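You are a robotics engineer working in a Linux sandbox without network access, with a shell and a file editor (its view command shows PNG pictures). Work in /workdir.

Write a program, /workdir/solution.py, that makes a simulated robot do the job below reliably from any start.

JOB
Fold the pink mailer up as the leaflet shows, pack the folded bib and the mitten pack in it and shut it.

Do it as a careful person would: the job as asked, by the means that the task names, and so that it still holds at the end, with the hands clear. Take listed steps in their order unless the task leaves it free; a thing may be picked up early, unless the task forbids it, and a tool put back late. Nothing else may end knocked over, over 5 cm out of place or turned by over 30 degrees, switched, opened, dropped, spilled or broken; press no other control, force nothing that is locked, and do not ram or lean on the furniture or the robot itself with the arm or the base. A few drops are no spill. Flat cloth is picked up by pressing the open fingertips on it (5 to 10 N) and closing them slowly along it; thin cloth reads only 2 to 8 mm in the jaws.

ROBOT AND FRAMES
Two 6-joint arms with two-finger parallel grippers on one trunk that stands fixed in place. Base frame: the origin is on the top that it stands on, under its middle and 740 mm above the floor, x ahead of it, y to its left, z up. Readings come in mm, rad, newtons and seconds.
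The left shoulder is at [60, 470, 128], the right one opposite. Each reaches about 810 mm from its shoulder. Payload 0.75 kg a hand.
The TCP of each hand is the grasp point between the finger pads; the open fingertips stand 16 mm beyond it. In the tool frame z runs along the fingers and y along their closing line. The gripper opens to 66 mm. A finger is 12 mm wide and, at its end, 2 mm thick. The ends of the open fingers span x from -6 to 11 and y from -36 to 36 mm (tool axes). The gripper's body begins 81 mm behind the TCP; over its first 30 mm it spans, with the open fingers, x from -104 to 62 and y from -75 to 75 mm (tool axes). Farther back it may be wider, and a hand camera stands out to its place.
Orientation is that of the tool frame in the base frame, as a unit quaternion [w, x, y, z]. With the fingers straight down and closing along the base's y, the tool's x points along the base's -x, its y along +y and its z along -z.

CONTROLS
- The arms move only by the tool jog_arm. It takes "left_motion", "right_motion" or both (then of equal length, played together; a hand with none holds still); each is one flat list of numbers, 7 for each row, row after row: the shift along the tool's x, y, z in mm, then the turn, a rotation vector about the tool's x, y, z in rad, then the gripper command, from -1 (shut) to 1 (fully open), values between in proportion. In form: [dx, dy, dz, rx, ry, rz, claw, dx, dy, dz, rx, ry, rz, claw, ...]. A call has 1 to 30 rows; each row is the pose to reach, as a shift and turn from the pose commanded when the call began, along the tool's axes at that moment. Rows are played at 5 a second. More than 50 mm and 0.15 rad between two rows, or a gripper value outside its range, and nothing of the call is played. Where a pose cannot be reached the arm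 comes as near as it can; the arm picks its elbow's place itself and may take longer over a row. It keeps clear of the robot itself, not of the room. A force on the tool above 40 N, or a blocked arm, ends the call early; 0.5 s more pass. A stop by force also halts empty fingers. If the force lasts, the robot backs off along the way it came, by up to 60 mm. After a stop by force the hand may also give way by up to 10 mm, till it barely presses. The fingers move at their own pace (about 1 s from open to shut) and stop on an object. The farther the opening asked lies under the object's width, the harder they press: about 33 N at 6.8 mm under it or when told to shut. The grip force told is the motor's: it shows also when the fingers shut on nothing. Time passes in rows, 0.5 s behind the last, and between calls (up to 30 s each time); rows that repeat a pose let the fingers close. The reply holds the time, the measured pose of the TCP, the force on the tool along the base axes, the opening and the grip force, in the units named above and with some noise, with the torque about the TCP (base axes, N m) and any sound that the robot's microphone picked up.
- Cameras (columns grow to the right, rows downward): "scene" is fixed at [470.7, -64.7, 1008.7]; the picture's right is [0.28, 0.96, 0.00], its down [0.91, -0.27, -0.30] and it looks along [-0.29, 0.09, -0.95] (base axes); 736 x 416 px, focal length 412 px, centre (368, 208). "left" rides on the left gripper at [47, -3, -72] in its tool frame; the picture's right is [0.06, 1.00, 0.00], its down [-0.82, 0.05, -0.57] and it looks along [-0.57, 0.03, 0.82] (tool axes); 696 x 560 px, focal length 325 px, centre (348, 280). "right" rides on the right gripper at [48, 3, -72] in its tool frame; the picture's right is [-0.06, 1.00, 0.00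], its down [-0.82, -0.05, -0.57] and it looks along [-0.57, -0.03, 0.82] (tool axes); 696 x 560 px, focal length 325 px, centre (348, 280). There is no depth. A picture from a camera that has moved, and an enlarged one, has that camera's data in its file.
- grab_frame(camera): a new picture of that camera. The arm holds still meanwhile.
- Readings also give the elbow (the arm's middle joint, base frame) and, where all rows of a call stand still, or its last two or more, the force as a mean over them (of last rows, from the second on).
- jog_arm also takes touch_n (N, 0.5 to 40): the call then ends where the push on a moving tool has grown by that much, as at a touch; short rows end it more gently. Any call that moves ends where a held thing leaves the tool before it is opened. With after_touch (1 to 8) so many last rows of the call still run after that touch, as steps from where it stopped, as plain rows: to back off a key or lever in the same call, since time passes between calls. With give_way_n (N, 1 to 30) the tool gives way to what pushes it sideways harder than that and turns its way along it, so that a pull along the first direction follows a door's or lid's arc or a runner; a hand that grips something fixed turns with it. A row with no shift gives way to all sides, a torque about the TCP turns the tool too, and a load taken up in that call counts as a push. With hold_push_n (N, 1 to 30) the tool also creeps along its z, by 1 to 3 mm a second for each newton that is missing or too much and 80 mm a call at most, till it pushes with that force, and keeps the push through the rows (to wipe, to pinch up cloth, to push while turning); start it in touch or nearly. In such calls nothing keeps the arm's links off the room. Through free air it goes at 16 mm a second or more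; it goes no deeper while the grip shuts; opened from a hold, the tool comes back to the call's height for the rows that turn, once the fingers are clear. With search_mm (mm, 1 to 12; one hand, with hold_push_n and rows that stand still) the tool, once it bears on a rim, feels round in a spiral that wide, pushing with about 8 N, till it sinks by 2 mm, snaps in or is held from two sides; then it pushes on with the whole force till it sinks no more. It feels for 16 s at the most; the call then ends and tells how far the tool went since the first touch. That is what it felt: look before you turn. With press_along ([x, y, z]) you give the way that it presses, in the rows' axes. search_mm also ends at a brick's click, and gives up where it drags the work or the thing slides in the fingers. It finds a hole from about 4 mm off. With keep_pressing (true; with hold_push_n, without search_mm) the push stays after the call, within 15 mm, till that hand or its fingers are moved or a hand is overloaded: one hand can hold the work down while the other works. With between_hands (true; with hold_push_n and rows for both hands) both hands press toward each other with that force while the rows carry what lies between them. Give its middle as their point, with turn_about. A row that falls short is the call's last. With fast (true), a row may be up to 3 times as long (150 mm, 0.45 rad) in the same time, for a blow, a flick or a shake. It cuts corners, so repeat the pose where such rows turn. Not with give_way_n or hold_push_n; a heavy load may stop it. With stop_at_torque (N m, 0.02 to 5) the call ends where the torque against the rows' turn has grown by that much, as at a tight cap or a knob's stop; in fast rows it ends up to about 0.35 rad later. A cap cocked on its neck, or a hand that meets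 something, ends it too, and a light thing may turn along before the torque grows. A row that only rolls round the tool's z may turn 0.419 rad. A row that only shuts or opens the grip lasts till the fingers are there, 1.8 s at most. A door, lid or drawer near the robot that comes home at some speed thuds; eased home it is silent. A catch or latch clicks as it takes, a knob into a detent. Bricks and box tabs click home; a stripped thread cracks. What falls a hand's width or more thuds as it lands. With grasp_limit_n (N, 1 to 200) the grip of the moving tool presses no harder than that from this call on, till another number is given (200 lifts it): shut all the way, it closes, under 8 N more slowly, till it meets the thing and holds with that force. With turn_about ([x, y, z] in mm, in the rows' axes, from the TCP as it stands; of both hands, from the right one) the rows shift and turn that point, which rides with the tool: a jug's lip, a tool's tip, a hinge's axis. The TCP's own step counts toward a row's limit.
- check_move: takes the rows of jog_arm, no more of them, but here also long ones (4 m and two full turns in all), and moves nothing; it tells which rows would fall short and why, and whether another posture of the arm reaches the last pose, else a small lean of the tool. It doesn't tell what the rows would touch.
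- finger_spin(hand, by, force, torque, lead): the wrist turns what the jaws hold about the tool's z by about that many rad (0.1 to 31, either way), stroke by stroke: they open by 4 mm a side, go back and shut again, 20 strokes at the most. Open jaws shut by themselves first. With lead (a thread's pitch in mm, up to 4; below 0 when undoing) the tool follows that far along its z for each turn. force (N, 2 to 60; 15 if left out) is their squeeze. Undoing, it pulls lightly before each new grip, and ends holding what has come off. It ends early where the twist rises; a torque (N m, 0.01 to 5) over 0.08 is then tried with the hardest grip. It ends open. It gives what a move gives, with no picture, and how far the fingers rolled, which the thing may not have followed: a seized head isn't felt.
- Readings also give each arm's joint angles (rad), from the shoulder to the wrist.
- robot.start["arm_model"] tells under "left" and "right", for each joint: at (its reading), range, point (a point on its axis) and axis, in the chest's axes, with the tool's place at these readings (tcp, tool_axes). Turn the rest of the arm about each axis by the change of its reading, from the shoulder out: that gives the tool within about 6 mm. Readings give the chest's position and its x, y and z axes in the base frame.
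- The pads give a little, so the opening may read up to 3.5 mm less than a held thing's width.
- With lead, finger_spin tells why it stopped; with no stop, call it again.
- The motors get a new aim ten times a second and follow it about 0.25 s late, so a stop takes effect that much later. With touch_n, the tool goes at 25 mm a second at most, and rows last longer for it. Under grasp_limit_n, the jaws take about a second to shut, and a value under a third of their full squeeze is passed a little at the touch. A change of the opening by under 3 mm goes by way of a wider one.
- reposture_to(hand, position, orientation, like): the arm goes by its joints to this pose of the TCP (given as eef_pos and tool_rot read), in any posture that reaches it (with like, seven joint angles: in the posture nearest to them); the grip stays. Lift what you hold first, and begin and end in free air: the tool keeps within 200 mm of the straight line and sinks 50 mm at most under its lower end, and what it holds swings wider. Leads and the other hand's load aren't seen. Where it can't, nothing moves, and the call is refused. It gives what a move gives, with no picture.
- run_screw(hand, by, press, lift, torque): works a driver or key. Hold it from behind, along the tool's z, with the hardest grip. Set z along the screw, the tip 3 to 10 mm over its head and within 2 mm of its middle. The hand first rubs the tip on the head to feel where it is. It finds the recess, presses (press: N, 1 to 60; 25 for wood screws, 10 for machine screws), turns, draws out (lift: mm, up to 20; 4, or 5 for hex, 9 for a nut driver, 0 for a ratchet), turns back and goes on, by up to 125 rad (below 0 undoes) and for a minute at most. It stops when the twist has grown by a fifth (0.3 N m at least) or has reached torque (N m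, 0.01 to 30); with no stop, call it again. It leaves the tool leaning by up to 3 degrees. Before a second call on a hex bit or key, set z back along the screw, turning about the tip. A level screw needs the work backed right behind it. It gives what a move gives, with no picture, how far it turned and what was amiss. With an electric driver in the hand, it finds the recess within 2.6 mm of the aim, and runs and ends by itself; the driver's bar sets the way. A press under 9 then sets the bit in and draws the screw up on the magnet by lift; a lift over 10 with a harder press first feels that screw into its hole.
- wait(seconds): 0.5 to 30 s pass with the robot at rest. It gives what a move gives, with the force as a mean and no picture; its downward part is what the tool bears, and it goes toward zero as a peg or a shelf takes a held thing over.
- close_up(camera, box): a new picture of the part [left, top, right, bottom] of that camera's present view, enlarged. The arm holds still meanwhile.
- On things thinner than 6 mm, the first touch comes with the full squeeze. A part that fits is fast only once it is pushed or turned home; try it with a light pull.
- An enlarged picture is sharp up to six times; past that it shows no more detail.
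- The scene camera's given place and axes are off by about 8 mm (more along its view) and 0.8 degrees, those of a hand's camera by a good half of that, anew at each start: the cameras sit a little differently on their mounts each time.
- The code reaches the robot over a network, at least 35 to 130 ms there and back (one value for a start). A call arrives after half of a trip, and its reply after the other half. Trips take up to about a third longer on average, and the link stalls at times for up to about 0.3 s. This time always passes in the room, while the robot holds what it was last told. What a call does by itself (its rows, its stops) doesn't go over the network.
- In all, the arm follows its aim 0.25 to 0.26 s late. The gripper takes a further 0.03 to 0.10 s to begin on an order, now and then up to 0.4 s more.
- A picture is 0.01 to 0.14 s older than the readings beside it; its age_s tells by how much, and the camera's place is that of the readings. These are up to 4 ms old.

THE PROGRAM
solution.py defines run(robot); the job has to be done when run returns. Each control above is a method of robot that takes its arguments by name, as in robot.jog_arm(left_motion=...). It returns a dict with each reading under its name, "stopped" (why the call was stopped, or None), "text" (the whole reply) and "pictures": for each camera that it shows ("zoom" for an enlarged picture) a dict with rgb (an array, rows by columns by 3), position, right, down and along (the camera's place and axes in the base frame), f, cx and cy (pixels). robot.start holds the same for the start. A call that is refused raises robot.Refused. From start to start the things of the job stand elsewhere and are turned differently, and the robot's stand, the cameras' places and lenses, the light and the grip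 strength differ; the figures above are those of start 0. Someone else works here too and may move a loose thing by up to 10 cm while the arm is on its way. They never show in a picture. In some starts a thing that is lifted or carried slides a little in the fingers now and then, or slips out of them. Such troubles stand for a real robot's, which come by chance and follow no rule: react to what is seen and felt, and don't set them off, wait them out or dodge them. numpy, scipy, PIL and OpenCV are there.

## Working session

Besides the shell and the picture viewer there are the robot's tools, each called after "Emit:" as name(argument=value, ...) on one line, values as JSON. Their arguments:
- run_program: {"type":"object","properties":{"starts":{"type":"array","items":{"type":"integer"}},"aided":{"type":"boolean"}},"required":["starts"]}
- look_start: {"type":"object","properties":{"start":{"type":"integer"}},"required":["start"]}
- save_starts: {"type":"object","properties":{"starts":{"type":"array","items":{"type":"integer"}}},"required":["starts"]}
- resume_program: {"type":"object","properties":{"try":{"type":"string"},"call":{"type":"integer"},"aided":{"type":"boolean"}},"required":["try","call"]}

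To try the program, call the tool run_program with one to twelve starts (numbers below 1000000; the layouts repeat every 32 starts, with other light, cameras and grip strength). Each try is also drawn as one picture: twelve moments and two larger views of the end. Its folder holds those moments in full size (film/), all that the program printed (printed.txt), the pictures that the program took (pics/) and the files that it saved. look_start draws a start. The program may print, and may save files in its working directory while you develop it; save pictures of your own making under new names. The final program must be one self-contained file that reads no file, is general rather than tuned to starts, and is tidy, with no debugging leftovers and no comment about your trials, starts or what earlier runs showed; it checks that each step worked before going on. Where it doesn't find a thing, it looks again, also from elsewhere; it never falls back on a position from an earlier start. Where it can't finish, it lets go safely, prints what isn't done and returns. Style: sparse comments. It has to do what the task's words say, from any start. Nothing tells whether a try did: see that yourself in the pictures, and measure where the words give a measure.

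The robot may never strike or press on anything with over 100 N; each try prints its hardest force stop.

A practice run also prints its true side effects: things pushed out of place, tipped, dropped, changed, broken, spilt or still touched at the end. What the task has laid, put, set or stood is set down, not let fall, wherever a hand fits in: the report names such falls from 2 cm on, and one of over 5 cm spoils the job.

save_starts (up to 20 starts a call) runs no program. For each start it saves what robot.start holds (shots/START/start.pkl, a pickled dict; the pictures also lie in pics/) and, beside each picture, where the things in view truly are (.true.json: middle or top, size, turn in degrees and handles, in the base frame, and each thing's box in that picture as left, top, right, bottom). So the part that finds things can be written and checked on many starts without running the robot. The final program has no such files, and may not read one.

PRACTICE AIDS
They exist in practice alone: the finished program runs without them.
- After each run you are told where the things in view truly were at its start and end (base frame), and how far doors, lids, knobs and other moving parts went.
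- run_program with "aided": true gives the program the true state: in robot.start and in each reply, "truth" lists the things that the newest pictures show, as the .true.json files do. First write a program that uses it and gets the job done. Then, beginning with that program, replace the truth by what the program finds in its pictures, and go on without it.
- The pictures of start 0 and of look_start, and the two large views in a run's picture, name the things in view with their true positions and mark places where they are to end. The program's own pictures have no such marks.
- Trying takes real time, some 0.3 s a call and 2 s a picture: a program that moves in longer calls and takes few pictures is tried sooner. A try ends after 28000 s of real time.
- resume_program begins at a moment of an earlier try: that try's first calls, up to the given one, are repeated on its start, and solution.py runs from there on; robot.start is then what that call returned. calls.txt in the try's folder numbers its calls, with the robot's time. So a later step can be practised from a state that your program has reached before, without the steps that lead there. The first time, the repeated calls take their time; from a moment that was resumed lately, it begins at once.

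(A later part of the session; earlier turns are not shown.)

Emit:
run_program(starts=[0,8,17,21], aided=true)

```text
start 0: the program ran to its end; ended at 1033 s after 435 calls; force stops 0; side effects: none; picture: runs/053_start0/film.png
truly, at the start (base frame, mm): pink mailer middle [220.0, 46.0, 2.0], turned 124.0 degrees; folded bib middle [203.0, -349.0, 9.0], turned 58.0 degrees; pink mailer inside top [216.0, 43.0, 3.0], turned 124.0 degrees; mitten pack middle [119.0, 347.0, 9.0], turned -138.0 degrees; pink mailer left inner wall middle [325.0, -111.0, 2.0], turned to 0.0 degrees (shut 90.0, open 0.0); pink mailer left wall top middle [306.0, -83.0, 2.0], turned to 0.0 degrees (shut 90.0, open 0.0); pink mailer front wall middle [290.0, 93.0, 2.0], turned to 0.0 degrees (shut 90.0, open 0.0); pink mailer right front ear middle [229.0, 183.0, 2.0], turned to -0.0 degrees (shut 90.0, open 0.0); pink mailer left outer wall middle [286.0, -54.0, 2.0], turned to -0.0 degrees (shut 90.0, open 0.0); pink mailer left front ear middle [350.0, 2.0, 2.0], turned to -0.0 degrees (shut 90.0, open 0.0); pink mailer left back ear middle [210.0, -91.0, 2.0], turned to 0.0 degrees (shut 90.0, open 0.0); pink mailer right outer wall middle [153.0, 145.0, 2.0], turned to -0.0 degrees (shut 90.0, open 0.0); pink mailer right wall top middle [133.0, 174.0, 2.0], turned to 0.0 degrees (shut 90.0, open 0.0); pink mailer left lid wing middle [135.0, -132.0, 2.0], turned to 0.0 degrees (shut 90.0, open 0.0); pink mailer right inner wall middle [114.0, 203.0, 2.0], turned to 0.0 degrees (shut 90.0, open 0.0); pink mailer back wall middle [148.0, -2.0, 2.0], turned to -0.0 degrees (shut 90.0, open 0.0)
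truly, at the end (base frame, mm): pink mailer middle [275.0, 9.0, 2.0], turned 101.0 degrees; folded bib middle [273.0, -8.0, 12.0], turned 101.0 degrees; pink mailer inside top [271.0, 8.0, 3.0], turned 101.0 degrees; mitten pack middle [269.0, 5.0, 29.0], turned -78.0 degrees; pink mailer left inner wall middle [300.0, -118.0, 57.0], turned to 42.3 degrees (shut 90.0, open 0.0); pink mailer left lid wing middle [277.0, -92.0, 99.0], turned to -8.1 degrees (shut 90.0, open 0.0); pink mailer left wall top middle [303.0, -136.0, 28.0], turned to 62.5 degrees (shut 90.0, open 0.0); pink mailer right wall top middle [259.0, 93.0, 65.0], turned to 82.9 degrees (shut 90.0, open 0.0); pink mailer right lid wing middle [260.0, 83.0, 78.0], turned to 93.7 degrees (shut 90.0, open 0.0); pink mailer right outer wall middle [258.0, 96.0, 33.0], turned to 89.6 degrees (shut 90.0, open 0.0); pink mailer left outer wall middle [297.0, -107.0, 13.0], turned to 21.7 degrees (shut 90.0, open 0.0); pink mailer right inner wall middle [259.0, 89.0, 34.0], turned to 96.4 degrees (shut 90.0, open 0.0); pink mailer right back ear middle [228.0, 86.0, 33.0], turned to 89.6 degrees (shut 90.0, open 0.0); pink mailer left back ear middle [260.0, -81.0, 33.0], turned to 89.2 degrees (shut 90.0, open 0.0); pink mailer tuck flap middle [305.0, 15.0, 156.0], turned to -42.6 degrees (shut 90.0, open 0.0); pink mailer left front ear middle [320.0, -69.0, 31.0], turned to 90.2 degrees (shut 90.0, open 0.0)
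truly, parts that move: pink mailer left inner wall turns from 90 (shut) to 0 (open) degrees: 0 at the start, 0 to 67.6 on the way, 42.3 at the end; pink mailer left wall top turns from 90 (shut) to 0 (open) degrees: 0 at the start, 0 to 96.9 on the way, 62.5 at the end; pink mailer front wall turns from 90 (shut) to 0 (open) degrees: 0 at the start, -0.1 to 144.3 on the way, 91.1 at the end; pink mailer right front ear turns from 90 (shut) to 0 (open) degrees: -0 at the start, -25.1 to 163 on the way, 89.5 at the end; pink mailer left outer wall turns from 90 (shut) to 0 (open) degrees: -0 at the start, -0 to 90.1 on the way, 21.7 at the end; pink mailer left front ear turns from 90 (shut) to 0 (open) degrees: -0 at the start, -17 to 159.6 on the way, 90.2 at the end; pink mailer left back ear turns from 90 (shut) to 0 (open) degrees: 0 at the start, -20 to 159.3 on the way, 89.2 at the end; pink mailer right outer wall turns from 90 (shut) to 0 (open) degrees: -0 at the start, -0 to 90.5 on the way, 89.6 at the end

start 8: the program ran to its end; ended at 981 s after 431 calls; force stops 1, the hardest at 51 N; side effects: gift box lid is still touched; gift box flap is still touched; gift box right roll is still touched; picture: runs/053_start8/film.png
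truly, at the start (base frame, mm): pink mailer middle [162.0, 25.0, 2.0], turned 81.0 degrees; folded bib middle [71.0, -303.0, 9.0], turned 121.0 degrees; pink mailer inside top [158.0, 26.0, 3.0], turned 81.0 degrees; mitten pack middle [79.0, 314.0, 9.0], turned -100.0 degrees; pink mailer left front ear middle [229.0, -95.0, 2.0], turned to -0.0 degrees (shut 90.0, open 0.0); pink mailer front wall middle [246.0, 12.0, 2.0], turned to 0.0 degrees (shut 90.0, open 0.0); pink mailer left outer wall middle [144.0, -94.0, 2.0], turned to -0.0 degrees (shut 90.0, open 0.0); pink mailer left wall top middle [139.0, -128.0, 2.0], turned to 0.0 degrees (shut 90.0, open 0.0); pink mailer right front ear middle [261.0, 120.0, 2.0], turned to -0.0 degrees (shut 90.0, open 0.0); pink mailer right inner wall middle [190.0, 212.0, 2.0], turned to 0.0 degrees (shut 90.0, open 0.0); pink mailer right wall top middle [185.0, 178.0, 2.0], turned to 0.0 degrees (shut 90.0, open 0.0); pink mailer left inner wall middle [134.0, -162.0, 2.0], turned to 0.0 degrees (shut 90.0, open 0.0); pink mailer right outer wall middle [180.0, 144.0, 2.0], turned to -0.0 degrees (shut 90.0, open 0.0); pink mailer right back ear middle [95.0, 145.0, 2.0], turned to 0.0 degrees (shut 90.0, open 0.0); pink mailer left back ear middle [62.0, -70.0, 2.0], turned to 0.0 degrees (shut 90.0, open 0.0); pink mailer back wall middle [77.0, 38.0, 2.0], turned to -0.0 degrees (shut 90.0, open 0.0)
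truly, at the end (base frame, mm): pink mailer middle [249.0, 34.0, 2.0], turned 100.0 degrees; folded bib middle [249.0, 5.0, 12.0], turned 100.0 degrees; pink mailer inside top [245.0, 33.0, 3.0], turned 100.0 degrees; mitten pack middle [240.0, 28.0, 29.0], turned -78.0 degrees; pink mailer right wall top middle [234.0, 117.0, 65.0], turned to 80.2 degrees (shut 90.0, open 0.0); pink mailer right outer wall middle [233.0, 120.0, 33.0], turned to 90.4 degrees (shut 90.0, open 0.0); pink mailer tuck flap middle [232.0, 30.0, 178.0], turned to 66.8 degrees (shut 90.0, open 0.0); pink mailer right inner wall middle [235.0, 113.0, 35.0], turned to 99.1 degrees (shut 90.0, open 0.0); pink mailer right lid wing middle [211.0, 104.0, 115.0], turned to 92.9 degrees (shut 90.0, open 0.0); pink mailer lid middle [201.0, 25.0, 117.0], turned to 3.5 degrees (shut 90.0, open 0.0); pink mailer right back ear middle [205.0, 112.0, 31.0], turned to 90.3 degrees (shut 90.0, open 0.0); pink mailer right front ear middle [263.0, 122.0, 31.0], turned to 90.1 degrees (shut 90.0, open 0.0); pink mailer back wall middle [197.0, 24.0, 33.0], turned to 91.2 degrees (shut 90.0, open 0.0); pink mailer front wall middle [302.0, 43.0, 33.0], turned to 91.1 degrees (shut 90.0, open 0.0); pink mailer left lid wing middle [218.0, -74.0, 117.0], turned to -1.9 degrees (shut 90.0, open 0.0); pink mailer left back ear middle [235.0, -56.0, 31.0], turned to 89.3 degrees (shut 90.0, open 0.0)
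truly, parts that move: pink mailer left front ear turns from 90 (shut) to 0 (open) degrees: -0 at the start, -24.6 to 159.1 on the way, 89.9 at the end; pink mailer front wall turns from 90 (shut) to 0 (open) degrees: 0 at the start, 0 to 144 on the way, 91.1 at the end; pink mailer left outer wall turns from 90 (shut) to 0 (open) degrees: -0 at the start, -0 to 90.4 on the way, 49.2 at the end; pink mailer left wall top turns from 90 (shut) to 0 (open) degrees: 0 at the start, 0 to 96.6 on the way, 55.5 at the end; pink mailer right front ear turns from 90 (shut) to 0 (open) degrees: -0 at the start, -16.2 to 158.8 on the way, 90.1 at the end; pink mailer right inner wall turns from 90 (shut) to 0 (open) degrees: 0 at the start, 0 to 110.3 on the way, 99.1 at the end; pink mailer right wall top turns from 90 (shut) to 0 (open) degrees: 0 at the start, 0 to 81.7 on the way, 80.2 at the end; pink mailer left inner wall turns from 90 (shut) to 0 (open) degrees: 0 at the start, 0 to 75.9 on the way, 42.3 at the end

start 17: the program ran to its end; ended at 991 s after 433 calls; force stops 1, the hardest at 51 N; side effects: gift box lid is still touched; gift box flap is still touched; gift box right roll is still touched; gift box does not stay where it was left; baby bib does not stay where it was left; baby mitts does not stay where it was left; picture: runs/053_start17/film.png
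truly, at the start (base frame, mm): pink mailer middle [217.0, 59.0, 2.0], turned 88.0 degrees; folded bib middle [209.0, -383.0, 9.0], turned 91.0 degrees; pink mailer left front ear middle [297.0, -52.0, 2.0], turned to -0.0 degrees (shut 90.0, open 0.0); pink mailer right front ear middle [305.0, 165.0, 2.0], turned to -0.0 degrees (shut 90.0, open 0.0); pink mailer left wall top middle [211.0, -96.0, 2.0], turned to 0.0 degrees (shut 90.0, open 0.0); pink mailer left inner wall middle [210.0, -130.0, 2.0], turned to 0.0 degrees (shut 90.0, open 0.0); pink mailer left outer wall middle [212.0, -61.0, 2.0], turned to -0.0 degrees (shut 90.0, open 0.0); pink mailer right wall top middle [222.0, 214.0, 2.0], turned to 0.0 degrees (shut 90.0, open 0.0); pink mailer right outer wall middle [221.0, 179.0, 2.0], turned to -0.0 degrees (shut 90.0, open 0.0); pink mailer right inner wall middle [223.0, 248.0, 2.0], turned to 0.0 degrees (shut 90.0, open 0.0); pink mailer front wall middle [302.0, 56.0, 2.0], turned to 0.0 degrees (shut 90.0, open 0.0); pink mailer left back ear middle [129.0, -46.0, 2.0], turned to 0.0 degrees (shut 90.0, open 0.0); pink mailer back wall middle [131.0, 62.0, 2.0], turned to -0.0 degrees (shut 90.0, open 0.0); pink mailer left lid wing middle [44.0, -35.0, 2.0], turned to 0.0 degrees (shut 90.0, open 0.0); pink mailer right lid wing middle [51.0, 165.0, 2.0], turned to 0.0 degrees (shut 90.0, open 0.0); pink mailer lid middle [47.0, 65.0, 2.0], turned to -0.0 degrees (shut 90.0, open 0.0)
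truly, at the end (base frame, mm): pink mailer middle [255.0, 33.0, 2.0], turned 99.0 degrees; folded bib middle [261.0, 17.0, 12.0], turned 100.0 degrees; mitten pack middle [249.0, 30.0, 29.0], turned -80.0 degrees; pink mailer right wall top middle [242.0, 117.0, 65.0], turned to 80.5 degrees (shut 90.0, open 0.0); pink mailer tuck flap middle [239.0, 31.0, 177.0], turned to 68.7 degrees (shut 90.0, open 0.0); pink mailer right outer wall middle [242.0, 120.0, 33.0], turned to 90.5 degrees (shut 90.0, open 0.0); pink mailer right inner wall middle [243.0, 113.0, 35.0], turned to 98.7 degrees (shut 90.0, open 0.0); pink mailer right lid wing middle [219.0, 105.0, 115.0], turned to 91.5 degrees (shut 90.0, open 0.0); pink mailer lid middle [208.0, 26.0, 117.0], turned to 4.2 degrees (shut 90.0, open 0.0); pink mailer right back ear middle [213.0, 112.0, 31.0], turned to 91.1 degrees (shut 90.0, open 0.0); pink mailer right front ear middle [271.0, 121.0, 31.0], turned to 91.0 degrees (shut 90.0, open 0.0); pink mailer back wall middle [202.0, 25.0, 33.0], turned to 91.2 degrees (shut 90.0, open 0.0); pink mailer front wall middle [308.0, 41.0, 33.0], turned to 91.1 degrees (shut 90.0, open 0.0); pink mailer left lid wing middle [220.0, -73.0, 118.0], turned to -6.9 degrees (shut 90.0, open 0.0); pink mailer left back ear middle [239.0, -55.0, 31.0], turned to 89.7 degrees (shut 90.0, open 0.0); pink mailer left inner wall middle [273.0, -81.0, 71.0], turned to 37.8 degrees (shut 90.0, open 0.0)
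truly, parts that move: pink mailer left front ear turns from 90 (shut) to 0 (open) degrees: -0 at the start, -17.3 to 161.7 on the way, 90.3 at the end; pink mailer right front ear turns from 90 (shut) to 0 (open) degrees: -0 at the start, -25 to 160.2 on the way, 91 at the end; pink mailer left wall top turns from 90 (shut) to 0 (open) degrees: 0 at the start, 0 to 96.9 on the way, 55.7 at the end; pink mailer left inner wall turns from 90 (shut) to 0 (open) degrees: 0 at the start, -0.1 to 67 on the way, 37.8 at the end; pink mailer left outer wall turns from 90 (shut) to 0 (open) degrees: -0 at the start, -0 to 90.4 on the way, 47.9 at the end; pink mailer right wall top turns from 90 (shut) to 0 (open) degrees: 0 at the start, 0 to 82.2 on the way, 80.5 at the end; pink mailer right outer wall turns from 90 (shut) to 0 (open) degrees: -0 at the start, -0 to 90.5 on the way, 90.5 at the end; pink mailer right inner wall turns from 90 (shut) to 0 (open) degrees: 0 at the start, 0 to 110.4 on the way, 98.7 at the end

start 21: the program ran to its end; ended at 1035 s after 440 calls; force stops 0; side effects: none; picture: runs/053_start21/film.png
truly, at the start (base frame, mm): pink mailer middle [245.0, -27.0, 2.0], turned 124.0 degrees; folded bib middle [197.0, -513.0, 9.0], turned 76.0 degrees; pink mailer inside top [241.0, -29.0, 3.0], turned 124.0 degrees; mitten pack middle [9.0, 189.0, 9.0], turned -12.0 degrees; pink mailer front wall middle [315.0, 21.0, 2.0], turned to 0.0 degrees (shut 90.0, open 0.0); pink mailer left front ear middle [375.0, -70.0, 2.0], turned to -0.0 degrees (shut 90.0, open 0.0); pink mailer right front ear middle [254.0, 110.0, 2.0], turned to -0.0 degrees (shut 90.0, open 0.0); pink mailer left outer wall middle [312.0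, -126.0, 2.0], turned to -0.0 degrees (shut 90.0, open 0.0); pink mailer back wall middle [174.0, -75.0, 2.0], turned to -0.0 degrees (shut 90.0, open 0.0); pink mailer right outer wall middle [178.0, 73.0, 2.0], turned to -0.0 degrees (shut 90.0, open 0.0); pink mailer left wall top middle [331.0, -155.0, 2.0], turned to 0.0 degrees (shut 90.0, open 0.0); pink mailer right wall top middle [158.0, 102.0, 2.0], turned to 0.0 degrees (shut 90.0, open 0.0); pink mailer left back ear middle [236.0, -164.0, 2.0], turned to 0.0 degrees (shut 90.0, open 0.0); pink mailer right back ear middle [114.0, 17.0, 2.0], turned to 0.0 degrees (shut 90.0, open 0.0); pink mailer left inner wall middle [350.0, -184.0, 2.0], turned to 0.0 degrees (shut 90.0, open 0.0); pink mailer right inner wall middle [139.0, 130.0, 2.0], turned to 0.0 degrees (shut 90.0, open 0.0)
truly, at the end (base frame, mm): pink mailer middle [233.0, 29.0, 2.0], turned 95.0 degrees; folded bib middle [221.0, 11.0, 12.0], turned -92.0 degrees; mitten pack middle [255.0, 75.0, 41.0], turned -117.0 degrees; pink mailer right inner wall middle [217.0, 216.0, 10.0], turned to 16.5 degrees (shut 90.0, open 0.0); pink mailer right wall top middle [220.0, 183.0, 2.0], turned to -0.2 degrees (shut 90.0, open 0.0); pink mailer right front ear middle [261.0, 126.0, 34.0], turned to 65.7 degrees (shut 90.0, open 0.0); pink mailer right lid wing middle [230.0, 112.0, 57.0], turned to 74.6 degrees (shut 90.0, open 0.0); pink mailer right outer wall middle [223.0, 149.0, 2.0], turned to 0.1 degrees (shut 90.0, open 0.0); pink mailer right back ear middle [196.0, 115.0, 31.0], turned to 81.0 degrees (shut 90.0, open 0.0); pink mailer left wall top middle [240.0, -56.0, 65.0], turned to 83.2 degrees (shut 90.0, open 0.0); pink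 mailer left lid wing middle [243.0, -46.0, 56.0], turned to 93.6 degrees (shut 90.0, open 0.0); pink mailer left outer wall middle [241.0, -59.0, 33.0], turned to 89.6 degrees (shut 90.0, open 0.0); pink mailer left front ear middle [274.0, -53.0, 34.0], turned to 89.8 degrees (shut 90.0, open 0.0); pink mailer left inner wall middle [240.0, -52.0, 34.0], turned to 96.1 degrees (shut 90.0, open 0.0); pink mailer tuck flap middle [284.0, 33.0, 64.0], turned to 98.0 degrees (shut 90.0, open 0.0); pink mailer lid middle [231.0, 29.0, 78.0], turned to 73.7 degrees (shut 90.0, open 0.0)
truly, parts that move: pink mailer front wall turns from 90 (shut) to 0 (open) degrees: 0 at the start, -0.1 to 143.9 on the way, 83 at the end; pink mailer left front ear turns from 90 (shut) to 0 (open) degrees: -0 at the start, -15.5 to 158.8 on the way, 89.8 at the end; pink mailer right front ear turns from 90 (shut) to 0 (open) degrees: -0 at the start, -24.4 to 159.6 on the way, 65.7 at the end; pink mailer left outer wall turns from 90 (shut) to 0 (open) degrees: -0 at the start, -0 to 90.3 on the way, 89.6 at the end; pink mailer back wall turns from 90 (shut) to 0 (open) degrees: -0 at the start, -2.2 to 144.7 on the way, 91 at the end; pink mailer right outer wall turns from 90 (shut) to 0 (open) degrees: -0 at the start, -0.2 to 2.8 on the way, 0.1 at the end; pink mailer left wall top turns from 90 (shut) to 0 (open) degrees: 0 at the start, 0 to 83.8 on the way, 83.2 at the end; pink mailer right wall top turns from 90 (shut) to 0 (open) degrees: 0 at the start, -1.7 to 13.6 on the way, -0.2 at the end
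```

```bash
cd /workdir; ls; ls runs | tail -20; wc -l src/* dev/*.py; nproc
```

```text
__pycache__
dev
pics
runs
shots
solution.py
src
start0
045_start4
046_start4
047_start4
048_start4
049_start0
049_start10
049_start17
049_start21
049_start31
049_start8
050_start0
051_start10
051_start17
051_start21
051_start8
052_start10
053_start0
053_start17
053_start21
053_start8
   101 src/a_geom.py
   287 src/b_arm.py
   159 src/c_vision.py
    86 src/d_calib.py
   225 src/e_card.py
   264 src/f_fold.py
   209 src/g_pack.py
   159 src/h_job.py
   210 dev/b_arm_old.py
    18 dev/c1.py
    34 dev/c2.py
    28 dev/c3.py
    12 dev/c4.py
   115 dev/dbg.py
    64 dev/dry.py
    26 dev/dry2.py
    15 dev/e1.py
    33 dev/e10.py
    29 dev/e11.py
    35 dev/e12.py
    53 dev/e13.py
    46 dev/e14.py
    23 dev/e15.py
    19 dev/e16.py
    19 dev/e17.py
    15 dev/e18.py
    17 dev/e19.py
    22 dev/e2.py
     9 dev/e20.py
     9 dev/e21.py
     9 dev/e22.py
    11 dev/e23.py
    11 dev/e24.py
    18 dev/e25.py
    21 dev/e26.py
    22 dev/e27.py
    12 dev/e28.py
    11 dev/e29.py
    30 dev/e3.py
    10 dev/e30.py
     5 dev/e31.py
    17 dev/e4.py
    20 dev/e5.py
    26 dev/e6.py
    24 dev/e7.py
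    27 dev/e8.py
    24 dev/e9.py
     6 dev/ed.py
   108 dev/f_fold_old.py
   265 dev/f_fold_v2.py
     3 dev/full.py
    11 dev/g1.py
    18 dev/g2.py
    16 dev/g3.py
    24 dev/g4.py
    29 dev/g5.py
    75 dev/geo.py
    16 dev/items1.py
    15 dev/items2.py
    15 dev/k1.py
    14 dev/k2.py
    23 dev/k3.py
    20 dev/k4.py
    11 dev/k5.py
    13 dev/k6.py
   104 dev/lib.py
     9 dev/lib2.py
     7 dev/lib3.py
    13 dev/mont.py
    17 dev/o2.py
    25 dev/o3.py
    13 dev/o4.py
    18 dev/o5.py
    26 dev/ortho.py
    19 dev/p1.py
     2 dev/r1.py
    66 dev/vis.py
  3640 total
2
```

```bash
cd /workdir; cat src/a_geom.py src/b_arm.py
```

```text
import re
from collections import defaultdict
from contextlib import suppress

import cv2
import numpy as np
from scipy.optimize import least_squares
from scipy.spatial import cKDTree
from scipy.spatial.transform import Rotation

X, Y, Z = np.eye(3)
HANDS = ("left", "right")
SIDE = {"left": 1, "right": -1}


class Failed(Exception):
    pass


class Blocked(Failed):
    pass


def vec(*v):
    return np.array(v, float)


def unit(v):
    v = np.asarray(v, float)
    return v / np.linalg.norm(v)


def expm(w):
    return cv2.Rodrigues(np.asarray(w, float).reshape(3, 1))[0]


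def logm(R):
    w = 0.5 * vec(R[2, 1] - R[1, 2], R[0, 2] - R[2, 0], R[1, 0] - R[0, 1])
    s, c = np.linalg.norm(w), (np.trace(R) - 1) / 2
    if c < -0.9:
        return Rotation.from_matrix(R).as_rotvec()
    return w * (np.arctan2(s, c) / s) if s > 1e-9 else w


def rot(axis, degrees):
    return expm(unit(axis) * np.radians(degrees))


def sind(a):
    return np.sin(np.radians(a))


def cosd(a):
    return np.cos(np.radians(a))


def pose(R=np.eye(3), p=(0, 0, 0)):
    T = np.eye(4)
    T[:3, :3], T[:3, 3] = R, p
    return T


def inv(T):
    return pose(T[:3, :3].T, -T[:3, :3].T @ T[:3, 3])


def apply(T, P):
    return np.asarray(P, float) @ T[:3, :3].T + T[:3, 3]


def twist(x):
    """Pose from a shift (mm) and a turn (degrees)."""
    return pose(expm(np.radians(x[3:6])), x[:3])


def flat(x, y, yaw):
    return pose(rot(Z, yaw), (x, y, 0))


def yaw_of(T):
    return np.degrees(np.arctan2(T[1, 0], T[0, 0]))


def frame(z, x):
    z, x = unit(z), np.asarray(x, float)
    x = unit(x - z * (x @ z))
    return np.c_[x, np.cross(z, x), z]


def orthonormal(M):
    u, _, v = np.linalg.svd(M)
    return u @ v


def blend(A, B, t):
    R = A[:3, :3] @ expm(t * logm(A[:3, :3].T @ B[:3, :3]))
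    return pose(R, A[:3, 3] + t * (B[:3, 3] - A[:3, 3]))


def apart(A, B):
    return np.linalg.norm(A[:3, 3] - B[:3, 3]), np.linalg.norm(logm(A[:3, :3].T @ B[:3, :3]))


# ---------------------------------------------------------------- arms

TIP = vec(2.5, 0, 17.0)  # middle of the fingertips in the tool frame
TURNING = [0, 1, 3, 4, 5, 6]
STIFFNESS = vec(80, 265, 227, 25, 40, 10.4) * 1000  # N mm / rad
LAG = np.radians([(0, 0.34), (0.1, 0.058), (0.105, 0.064), (0.55, 0.09), (0.5, 0.09), (0, 0.28)])
NO_PUSH = np.zeros(3)


class Arm:
    """Kinematics of one arm, with its calibration and its lag behind the command."""

    def __init__(self, hand, start):
        model, chest = start["arm_model"][hand], np.array(start["chest position"])
        self.hand, self.side = hand, SIDE[hand]
        self.zero = np.array(model["at"])[TURNING]
        self.limits = np.array(model["range"])[TURNING]
        self.points = np.array(model["point"])[TURNING] + chest
        self.axes = np.array([unit(model["axis"][i]) for i in TURNING])
        self.home = pose(orthonormal(np.array(model["tool_axes"]).T), model["tcp"] + chest)
        self.set_errors(np.zeros(17))
        self.lag = LAG.copy()
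        self.lags, self.grip = [], 1.0
        self.read(start)
        self.rebase()

    def rebase(self):
        """Estimate the command that holds the arm where it has stopped."""
        self.aim, self.heading, self.anchored = self.q, np.zeros(6), False
        self.command = self.row(self.q, NO_PUSH, self.grip)

    def set_errors(self, x):
        """Foot pose (6), joint offsets (5) and camera mount (6)."""
        foot = pose(p=self.points[0])
        self.errors = x
        self.foot = foot @ twist(x[:6]) @ inv(foot)
        self.offsets = np.radians(np.r_[0, x[6:11]])
        self.mount = twist(x[11:17])

    def chain(self, q):
        R, t, points, axes = np.eye(3), np.zeros(3), [], []
        for point, axis, angle in zip(self.points, self.axes, q - self.zero):
            points.append(R @ point + t)
            axes.append(R @ axis)
            R = R @ expm(axis * angle)
            t = points[-1] - R @ point
        return pose(R, t) @ self.home, np.array(points), np.array(axes)

    def nominal(self, q):
        return self.chain(q)[0]

    def inverse(self, T, q):
        weight = vec(1, 1, 1, 200, 200, 200)
        for _ in range(50):
            now, points, axes = self.chain(q)
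            e = np.r_[T[:3, 3] - now[:3, 3], logm(T[:3, :3] @ now[:3, :3].T)] * weight
            if np.linalg.norm(e) < 0.03:
                break
            J = np.c_[np.cross(axes, now[:3, 3] - points), axes].T * weight[:, None]
            d = np.linalg.solve(J.T @ J + 30 * np.eye(6), J.T @ e)
            q = np.clip(q + d * min(1, 0.3 / abs(d).max()), *self.limits.T)
        return q, np.linalg.norm(e)

    def tip_at(self, q):
        return self.foot @ self.nominal(q + self.offsets) @ pose(p=TIP)

    def solve(self, T, q=None):
        """Joint readings that put the fingertips truly at T, and the miss."""
        seed = (self.aim if q is None else q) + self.offsets
        q, miss = self.inverse(inv(self.foot) @ T @ pose(p=-TIP), seed)
        return q - self.offsets, miss

    def posture(self, T, then=()):
        """Joint readings for T from which the further poses can be followed, with the forearm rolled least."""
        def roomy(q, miss):
            return miss < 1 and np.minimum(q - self.limits[:, 0], self.limits[:, 1] - q).min() > 0.08

        def leads_on(q):
            for A, B in zip((T, *then), then):
                for t in (0.25, 0.5, 0.75, 1):
                    q, miss = self.solve(blend(A, B, t), q)
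                    if not roomy(q, miss):
                        return False
            return True

        found = [self.solve(T, np.r_[self.zero[:3], turn, bend, roll])
                 for turn in (0, 2, -2) for bend in (1.2, -0.9) for roll in (0, 2, -2)]
        for q in sorted((q for q, miss in found if roomy(q, miss)), key=lambda q: abs(q[3]) + (q[4] * self.aim[4] < 0) / 2):
            if leads_on(q):
                return q
        raise Failed(f"the {self.hand} hand cannot reach {np.round(T[:3, 3])}")

    def correction(self, q):
        return self.foot @ self.nominal(q + self.offsets) @ inv(self.nominal(q))

    @property
    def tip(self):
        return self.tip_at(self.q)

    @property
    def target(self):
        return self.tip_at(self.aim)

    def read(self, reply):
        w, x, y, z = reply[self.hand + "_tool_rot"]
        self.reading = pose(Rotation.from_quat([x, y, z, w]).as_matrix(), reply[self.hand + "_eef_pos"])
        self.q = self.inverse(self.reading, np.array(reply[self.hand + "_joint angles"])[TURNING])[0]
        self.opening = reply[self.hand + "_grip_width"]
        self.force = np.array(reply[self.hand + "_wrist_force"])

    def gravity(self, q):
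        T, points, axes = self.chain(q)
        masses = [(1, (points[1] + points[2]) / 2, 1.4), (2, (points[2] + points[4]) / 2, 1.0),
                  (3, points[4], 0.45), (5, T[:3, 3] - 115 * T[:3, 2], 1.0)]
        torque = np.zeros(6)
        for last, centre, mass in masses:
            lever = (centre - points[:last + 1]) * mass * 9.81e-3
            torque[:last + 1] += axes[:last + 1, 1] * lever[:, 0] - axes[:last + 1, 0] * lever[:, 1]
        return torque

    def drag(self, q):
        """What each joint's lag is made of: the weight on it, and friction that grows with that weight."""
        torque = self.gravity(q)
        return np.c_[torque, -self.heading * (1 + abs(torque) * (0, 1, 1, 0, 0, 0))]

    def learn_lag(self):
        """Fit sag and friction to the lags seen after moves through free air."""
        self.lags.append((self.drag(self.q), abs(self.heading) > 0.99, self.q - self.inverse(self.command, self.q)[0]))
        drag, moved, lag = map(np.array, zip(*self.lags[-40:]))
        for j, trust in enumerate((1.5, 6, 6, 3, 2, 2)):
            A, b = np.r_[drag[moved[:, j], j], np.eye(2) * trust], np.r_[lag[moved[:, j], j], LAG[j] * trust]
            self.lag[j] = np.linalg.lstsq(A, b, rcond=None)[0]

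    def jacobian(self, q):
        T, points, axes = self.chain(q)
        return self.foot[:3, :3] @ np.cross(axes, apply(T, TIP) - points).T

    def row(self, q, push, grip):
        """Take q as the next aim and give the commanded pose that leads there and pushes so."""
        self.heading = np.clip(self.heading + (q - self.aim) / np.radians(0.05), -1, 1)
        self.aim, self.push, self.grip = q, push, grip
        lead = push @ self.jacobian(q) / STIFFNESS - (self.drag(q) * self.lag).sum(1)
        return self.nominal(np.clip(q + lead, *self.limits.T))


def grip_for(opening):
    return min(1.0, opening / 33 - 1)


class Step:
    """A fingertip pose to reach, the push to give there and the grip command."""

    def __init__(self, T, push=NO_PUSH, grip=None):
        self.T, self.push, self.grip = T, np.asarray(push, float), grip


class Rig:
    """Moves both hands along true fingertip poses."""

    def __init__(self, robot):
        self.robot = robot
        self.arms = {hand: Arm(hand, robot.start) for hand in HANDS}
        self.reply, self.clicks = robot.start, 0

    def __getitem__(self, hand):
        return self.arms[hand]

    def take(self, reply):
        self.reply = reply
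        self.clicks += reply["text"].count("click")
        for arm in self.arms.values():
            arm.read(reply)

    def picture(self, camera, box=None):
        if box is None:
            return self.robot.grab_frame(camera=camera)["pictures"][camera]
        return self.robot.close_up(camera=camera, box=[int(v) for v in box])["pictures"]["zoom"]

    def anchor(self, hand, q=None):
        """Go by the joints to a posture; this also makes the command known, from which rows count."""
        arm = self[hand]
        q = arm.aim if q is None else q
        before, T = (arm.aim, arm.heading), arm.row(q, NO_PUSH, arm.grip)
        x, y, z, w = Rotation.from_matrix(T[:3, :3]).as_quat().tolist()
        try:
            self.take(self.robot.reposture_to(hand=hand, position=T[:3, 3].tolist(), orientation=[w, x, y, z],
                                              like=np.insert(q, 2, 0).tolist()))
        except self.robot.Refused:
            arm.aim, arm.heading = before
            raise
        if self.reply["stopped"]:
            arm.rebase()
            raise Blocked("an arm was stopped on its way")
        arm.command, arm.anchored = T, True

    def play(self, tracks, hold=1, **options):
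        """Run lists of (joints, push, grip); tells whether they ran to their end."""
        count = max(map(len, tracks.values())) + hold
        for first in range(0, count, 30):
            motions, last = {}, {}
            for hand, track in tracks.items():
                arm, rows = self[hand], []
                for i in range(first, min(count, first + 30)):
                    last[hand] = arm.row(*track[min(i, len(track) - 1)])
                    step = inv(arm.command) @ last[hand]
                    rows += [*step[:3, 3], *logm(step[:3, :3]), arm.grip]
                motions[hand + "_motion"] = [float(v) for v in rows]
            self.take(self.robot.jog_arm(**motions, **options))
            for hand in tracks:
                self[hand].command = last[hand]
            if self.reply["stopped"] or "out of reach" in self.reply["text"]:
                rest = {hand: [(arm.aim, arm.push, arm.grip)] for hand, arm in self.arms.items()}
                for arm in self.arms.values():
                    arm.rebase()
                slip = re.search(r"row (\d+).*left the tool", self.reply["stopped"] or "")
                if slip:
                    row = max(first + int(slip[1]) - 2, 0)
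                    rest.update({hand: track[min(row, len(track) - 1):] for hand, track in tracks.items()})
                    if all(np.less(apart(self[hand].tip, self[hand].tip_at(rest[hand][0][0])), (25, 0.1)).all() for hand in tracks):
                        return self.play(rest, hold, **options)
                return False
        return True

    def move(self, speed=100, hold=1, options={}, **paths):
        """Straight lines through the given steps or poses, at speed mm/s."""
        tracks = {hand: [] for hand in paths}
        now = {hand: (self[hand].target, self[hand].aim, self[hand].push, self[hand].grip) for hand in paths}
        turn = min(0.1, 0.03 + speed / 1000)
        for i in range(max(map(len, paths.values()))):
            goals = {hand: path[min(i, len(path) - 1)] for hand, path in paths.items()}
            goals = {hand: goal if isinstance(goal, Step) else Step(goal) for hand, goal in goals.items()}
            count = 1
            for hand, goal in goals.items():
                shift, angle = apart(now[hand][0], goal.T)
                rise = np.linalg.norm(goal.push - now[hand][2])
                count = max(count, int(max(shift / (speed / 5), angle / turn, rise / 1.5) + 0.99))
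            for hand, goal in goals.items():
                T, q, push, grip = now[hand]
                grip = grip if goal.grip is None else goal.grip
                for t in np.arange(1, count + 1) / count:
                    q, miss = self[hand].solve(blend(T, goal.T, t), q)
                    if miss > 3:
                        raise Failed(f"the {hand} hand cannot reach {np.round(goal.T[:3, 3])}")
                    tracks[hand].append((q, push + (goal.push - push) * t, grip))
                now[hand] = goal.T, q, goal.push, grip
        return self.play(tracks, hold, **options)

    def allows(self, hand, first, *then):
        """Asks whether the arm keeps clear of the robot on the way to a pose and through the further ones."""
        arm, rows = self[hand], []
        try:
            goal = arm.posture(first, then)
        except Failed:
            return False
        for q in [arm.aim + (goal - arm.aim) * t for t in np.linspace(0.1, 1, 10)] + [arm.solve(T, goal)[0] for T in then]:
            step = inv(arm.command) @ arm.nominal(q)
            rows += [*step[:3, 3], *logm(step[:3, :3]), 1]
        return "short" not in self.robot.check_move(**{hand + "_motion": [float(v) for v in rows]})["text"]

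    def grip(self, hand, opening, **options):
        arm = self[hand]
        self.play({hand: [(arm.aim, arm.push, grip_for(opening))]}, hold=2 + int(abs(arm.opening - opening) / 14), **options)
        return arm.opening

    def swing(self, goals, grips={}):
        """Through free air, by the joints."""
        count = 1
        for hand, q in goals.items():
            arm = self[hand]
            if q[4] * arm.aim[4] < 0.05:
                self.anchor(hand, q + (arm.aim - q) * min(1, 0.02 / (abs(arm.aim - q).max() + 1e-6)))
            way = [arm.nominal(arm.aim + (q - arm.aim) * t) for t in np.linspace(0, 1, 9)]
            for A, B in zip(way, way[1:]):
                d, a = apart(A, B)
                count = max(count, int(8 * max(d / 36, a / 0.115)) + 1)
        shares = np.r_[np.arange(1, count) / count, 1 - 0.3 / count, 1]
        if not self.play({hand: [(self[hand].aim + (q - self[hand].aim) * t, NO_PUSH, grips.get(hand, self[hand].grip))
                                 for t in shares] for hand, q in goals.items()}, hold=2):
            raise Blocked("an arm was stopped on its way")
        for hand in goals:
            if self[hand].anchored:
                self[hand].learn_lag()
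            else:
                with suppress(self.robot.Refused):
                    self.anchor(hand)
```

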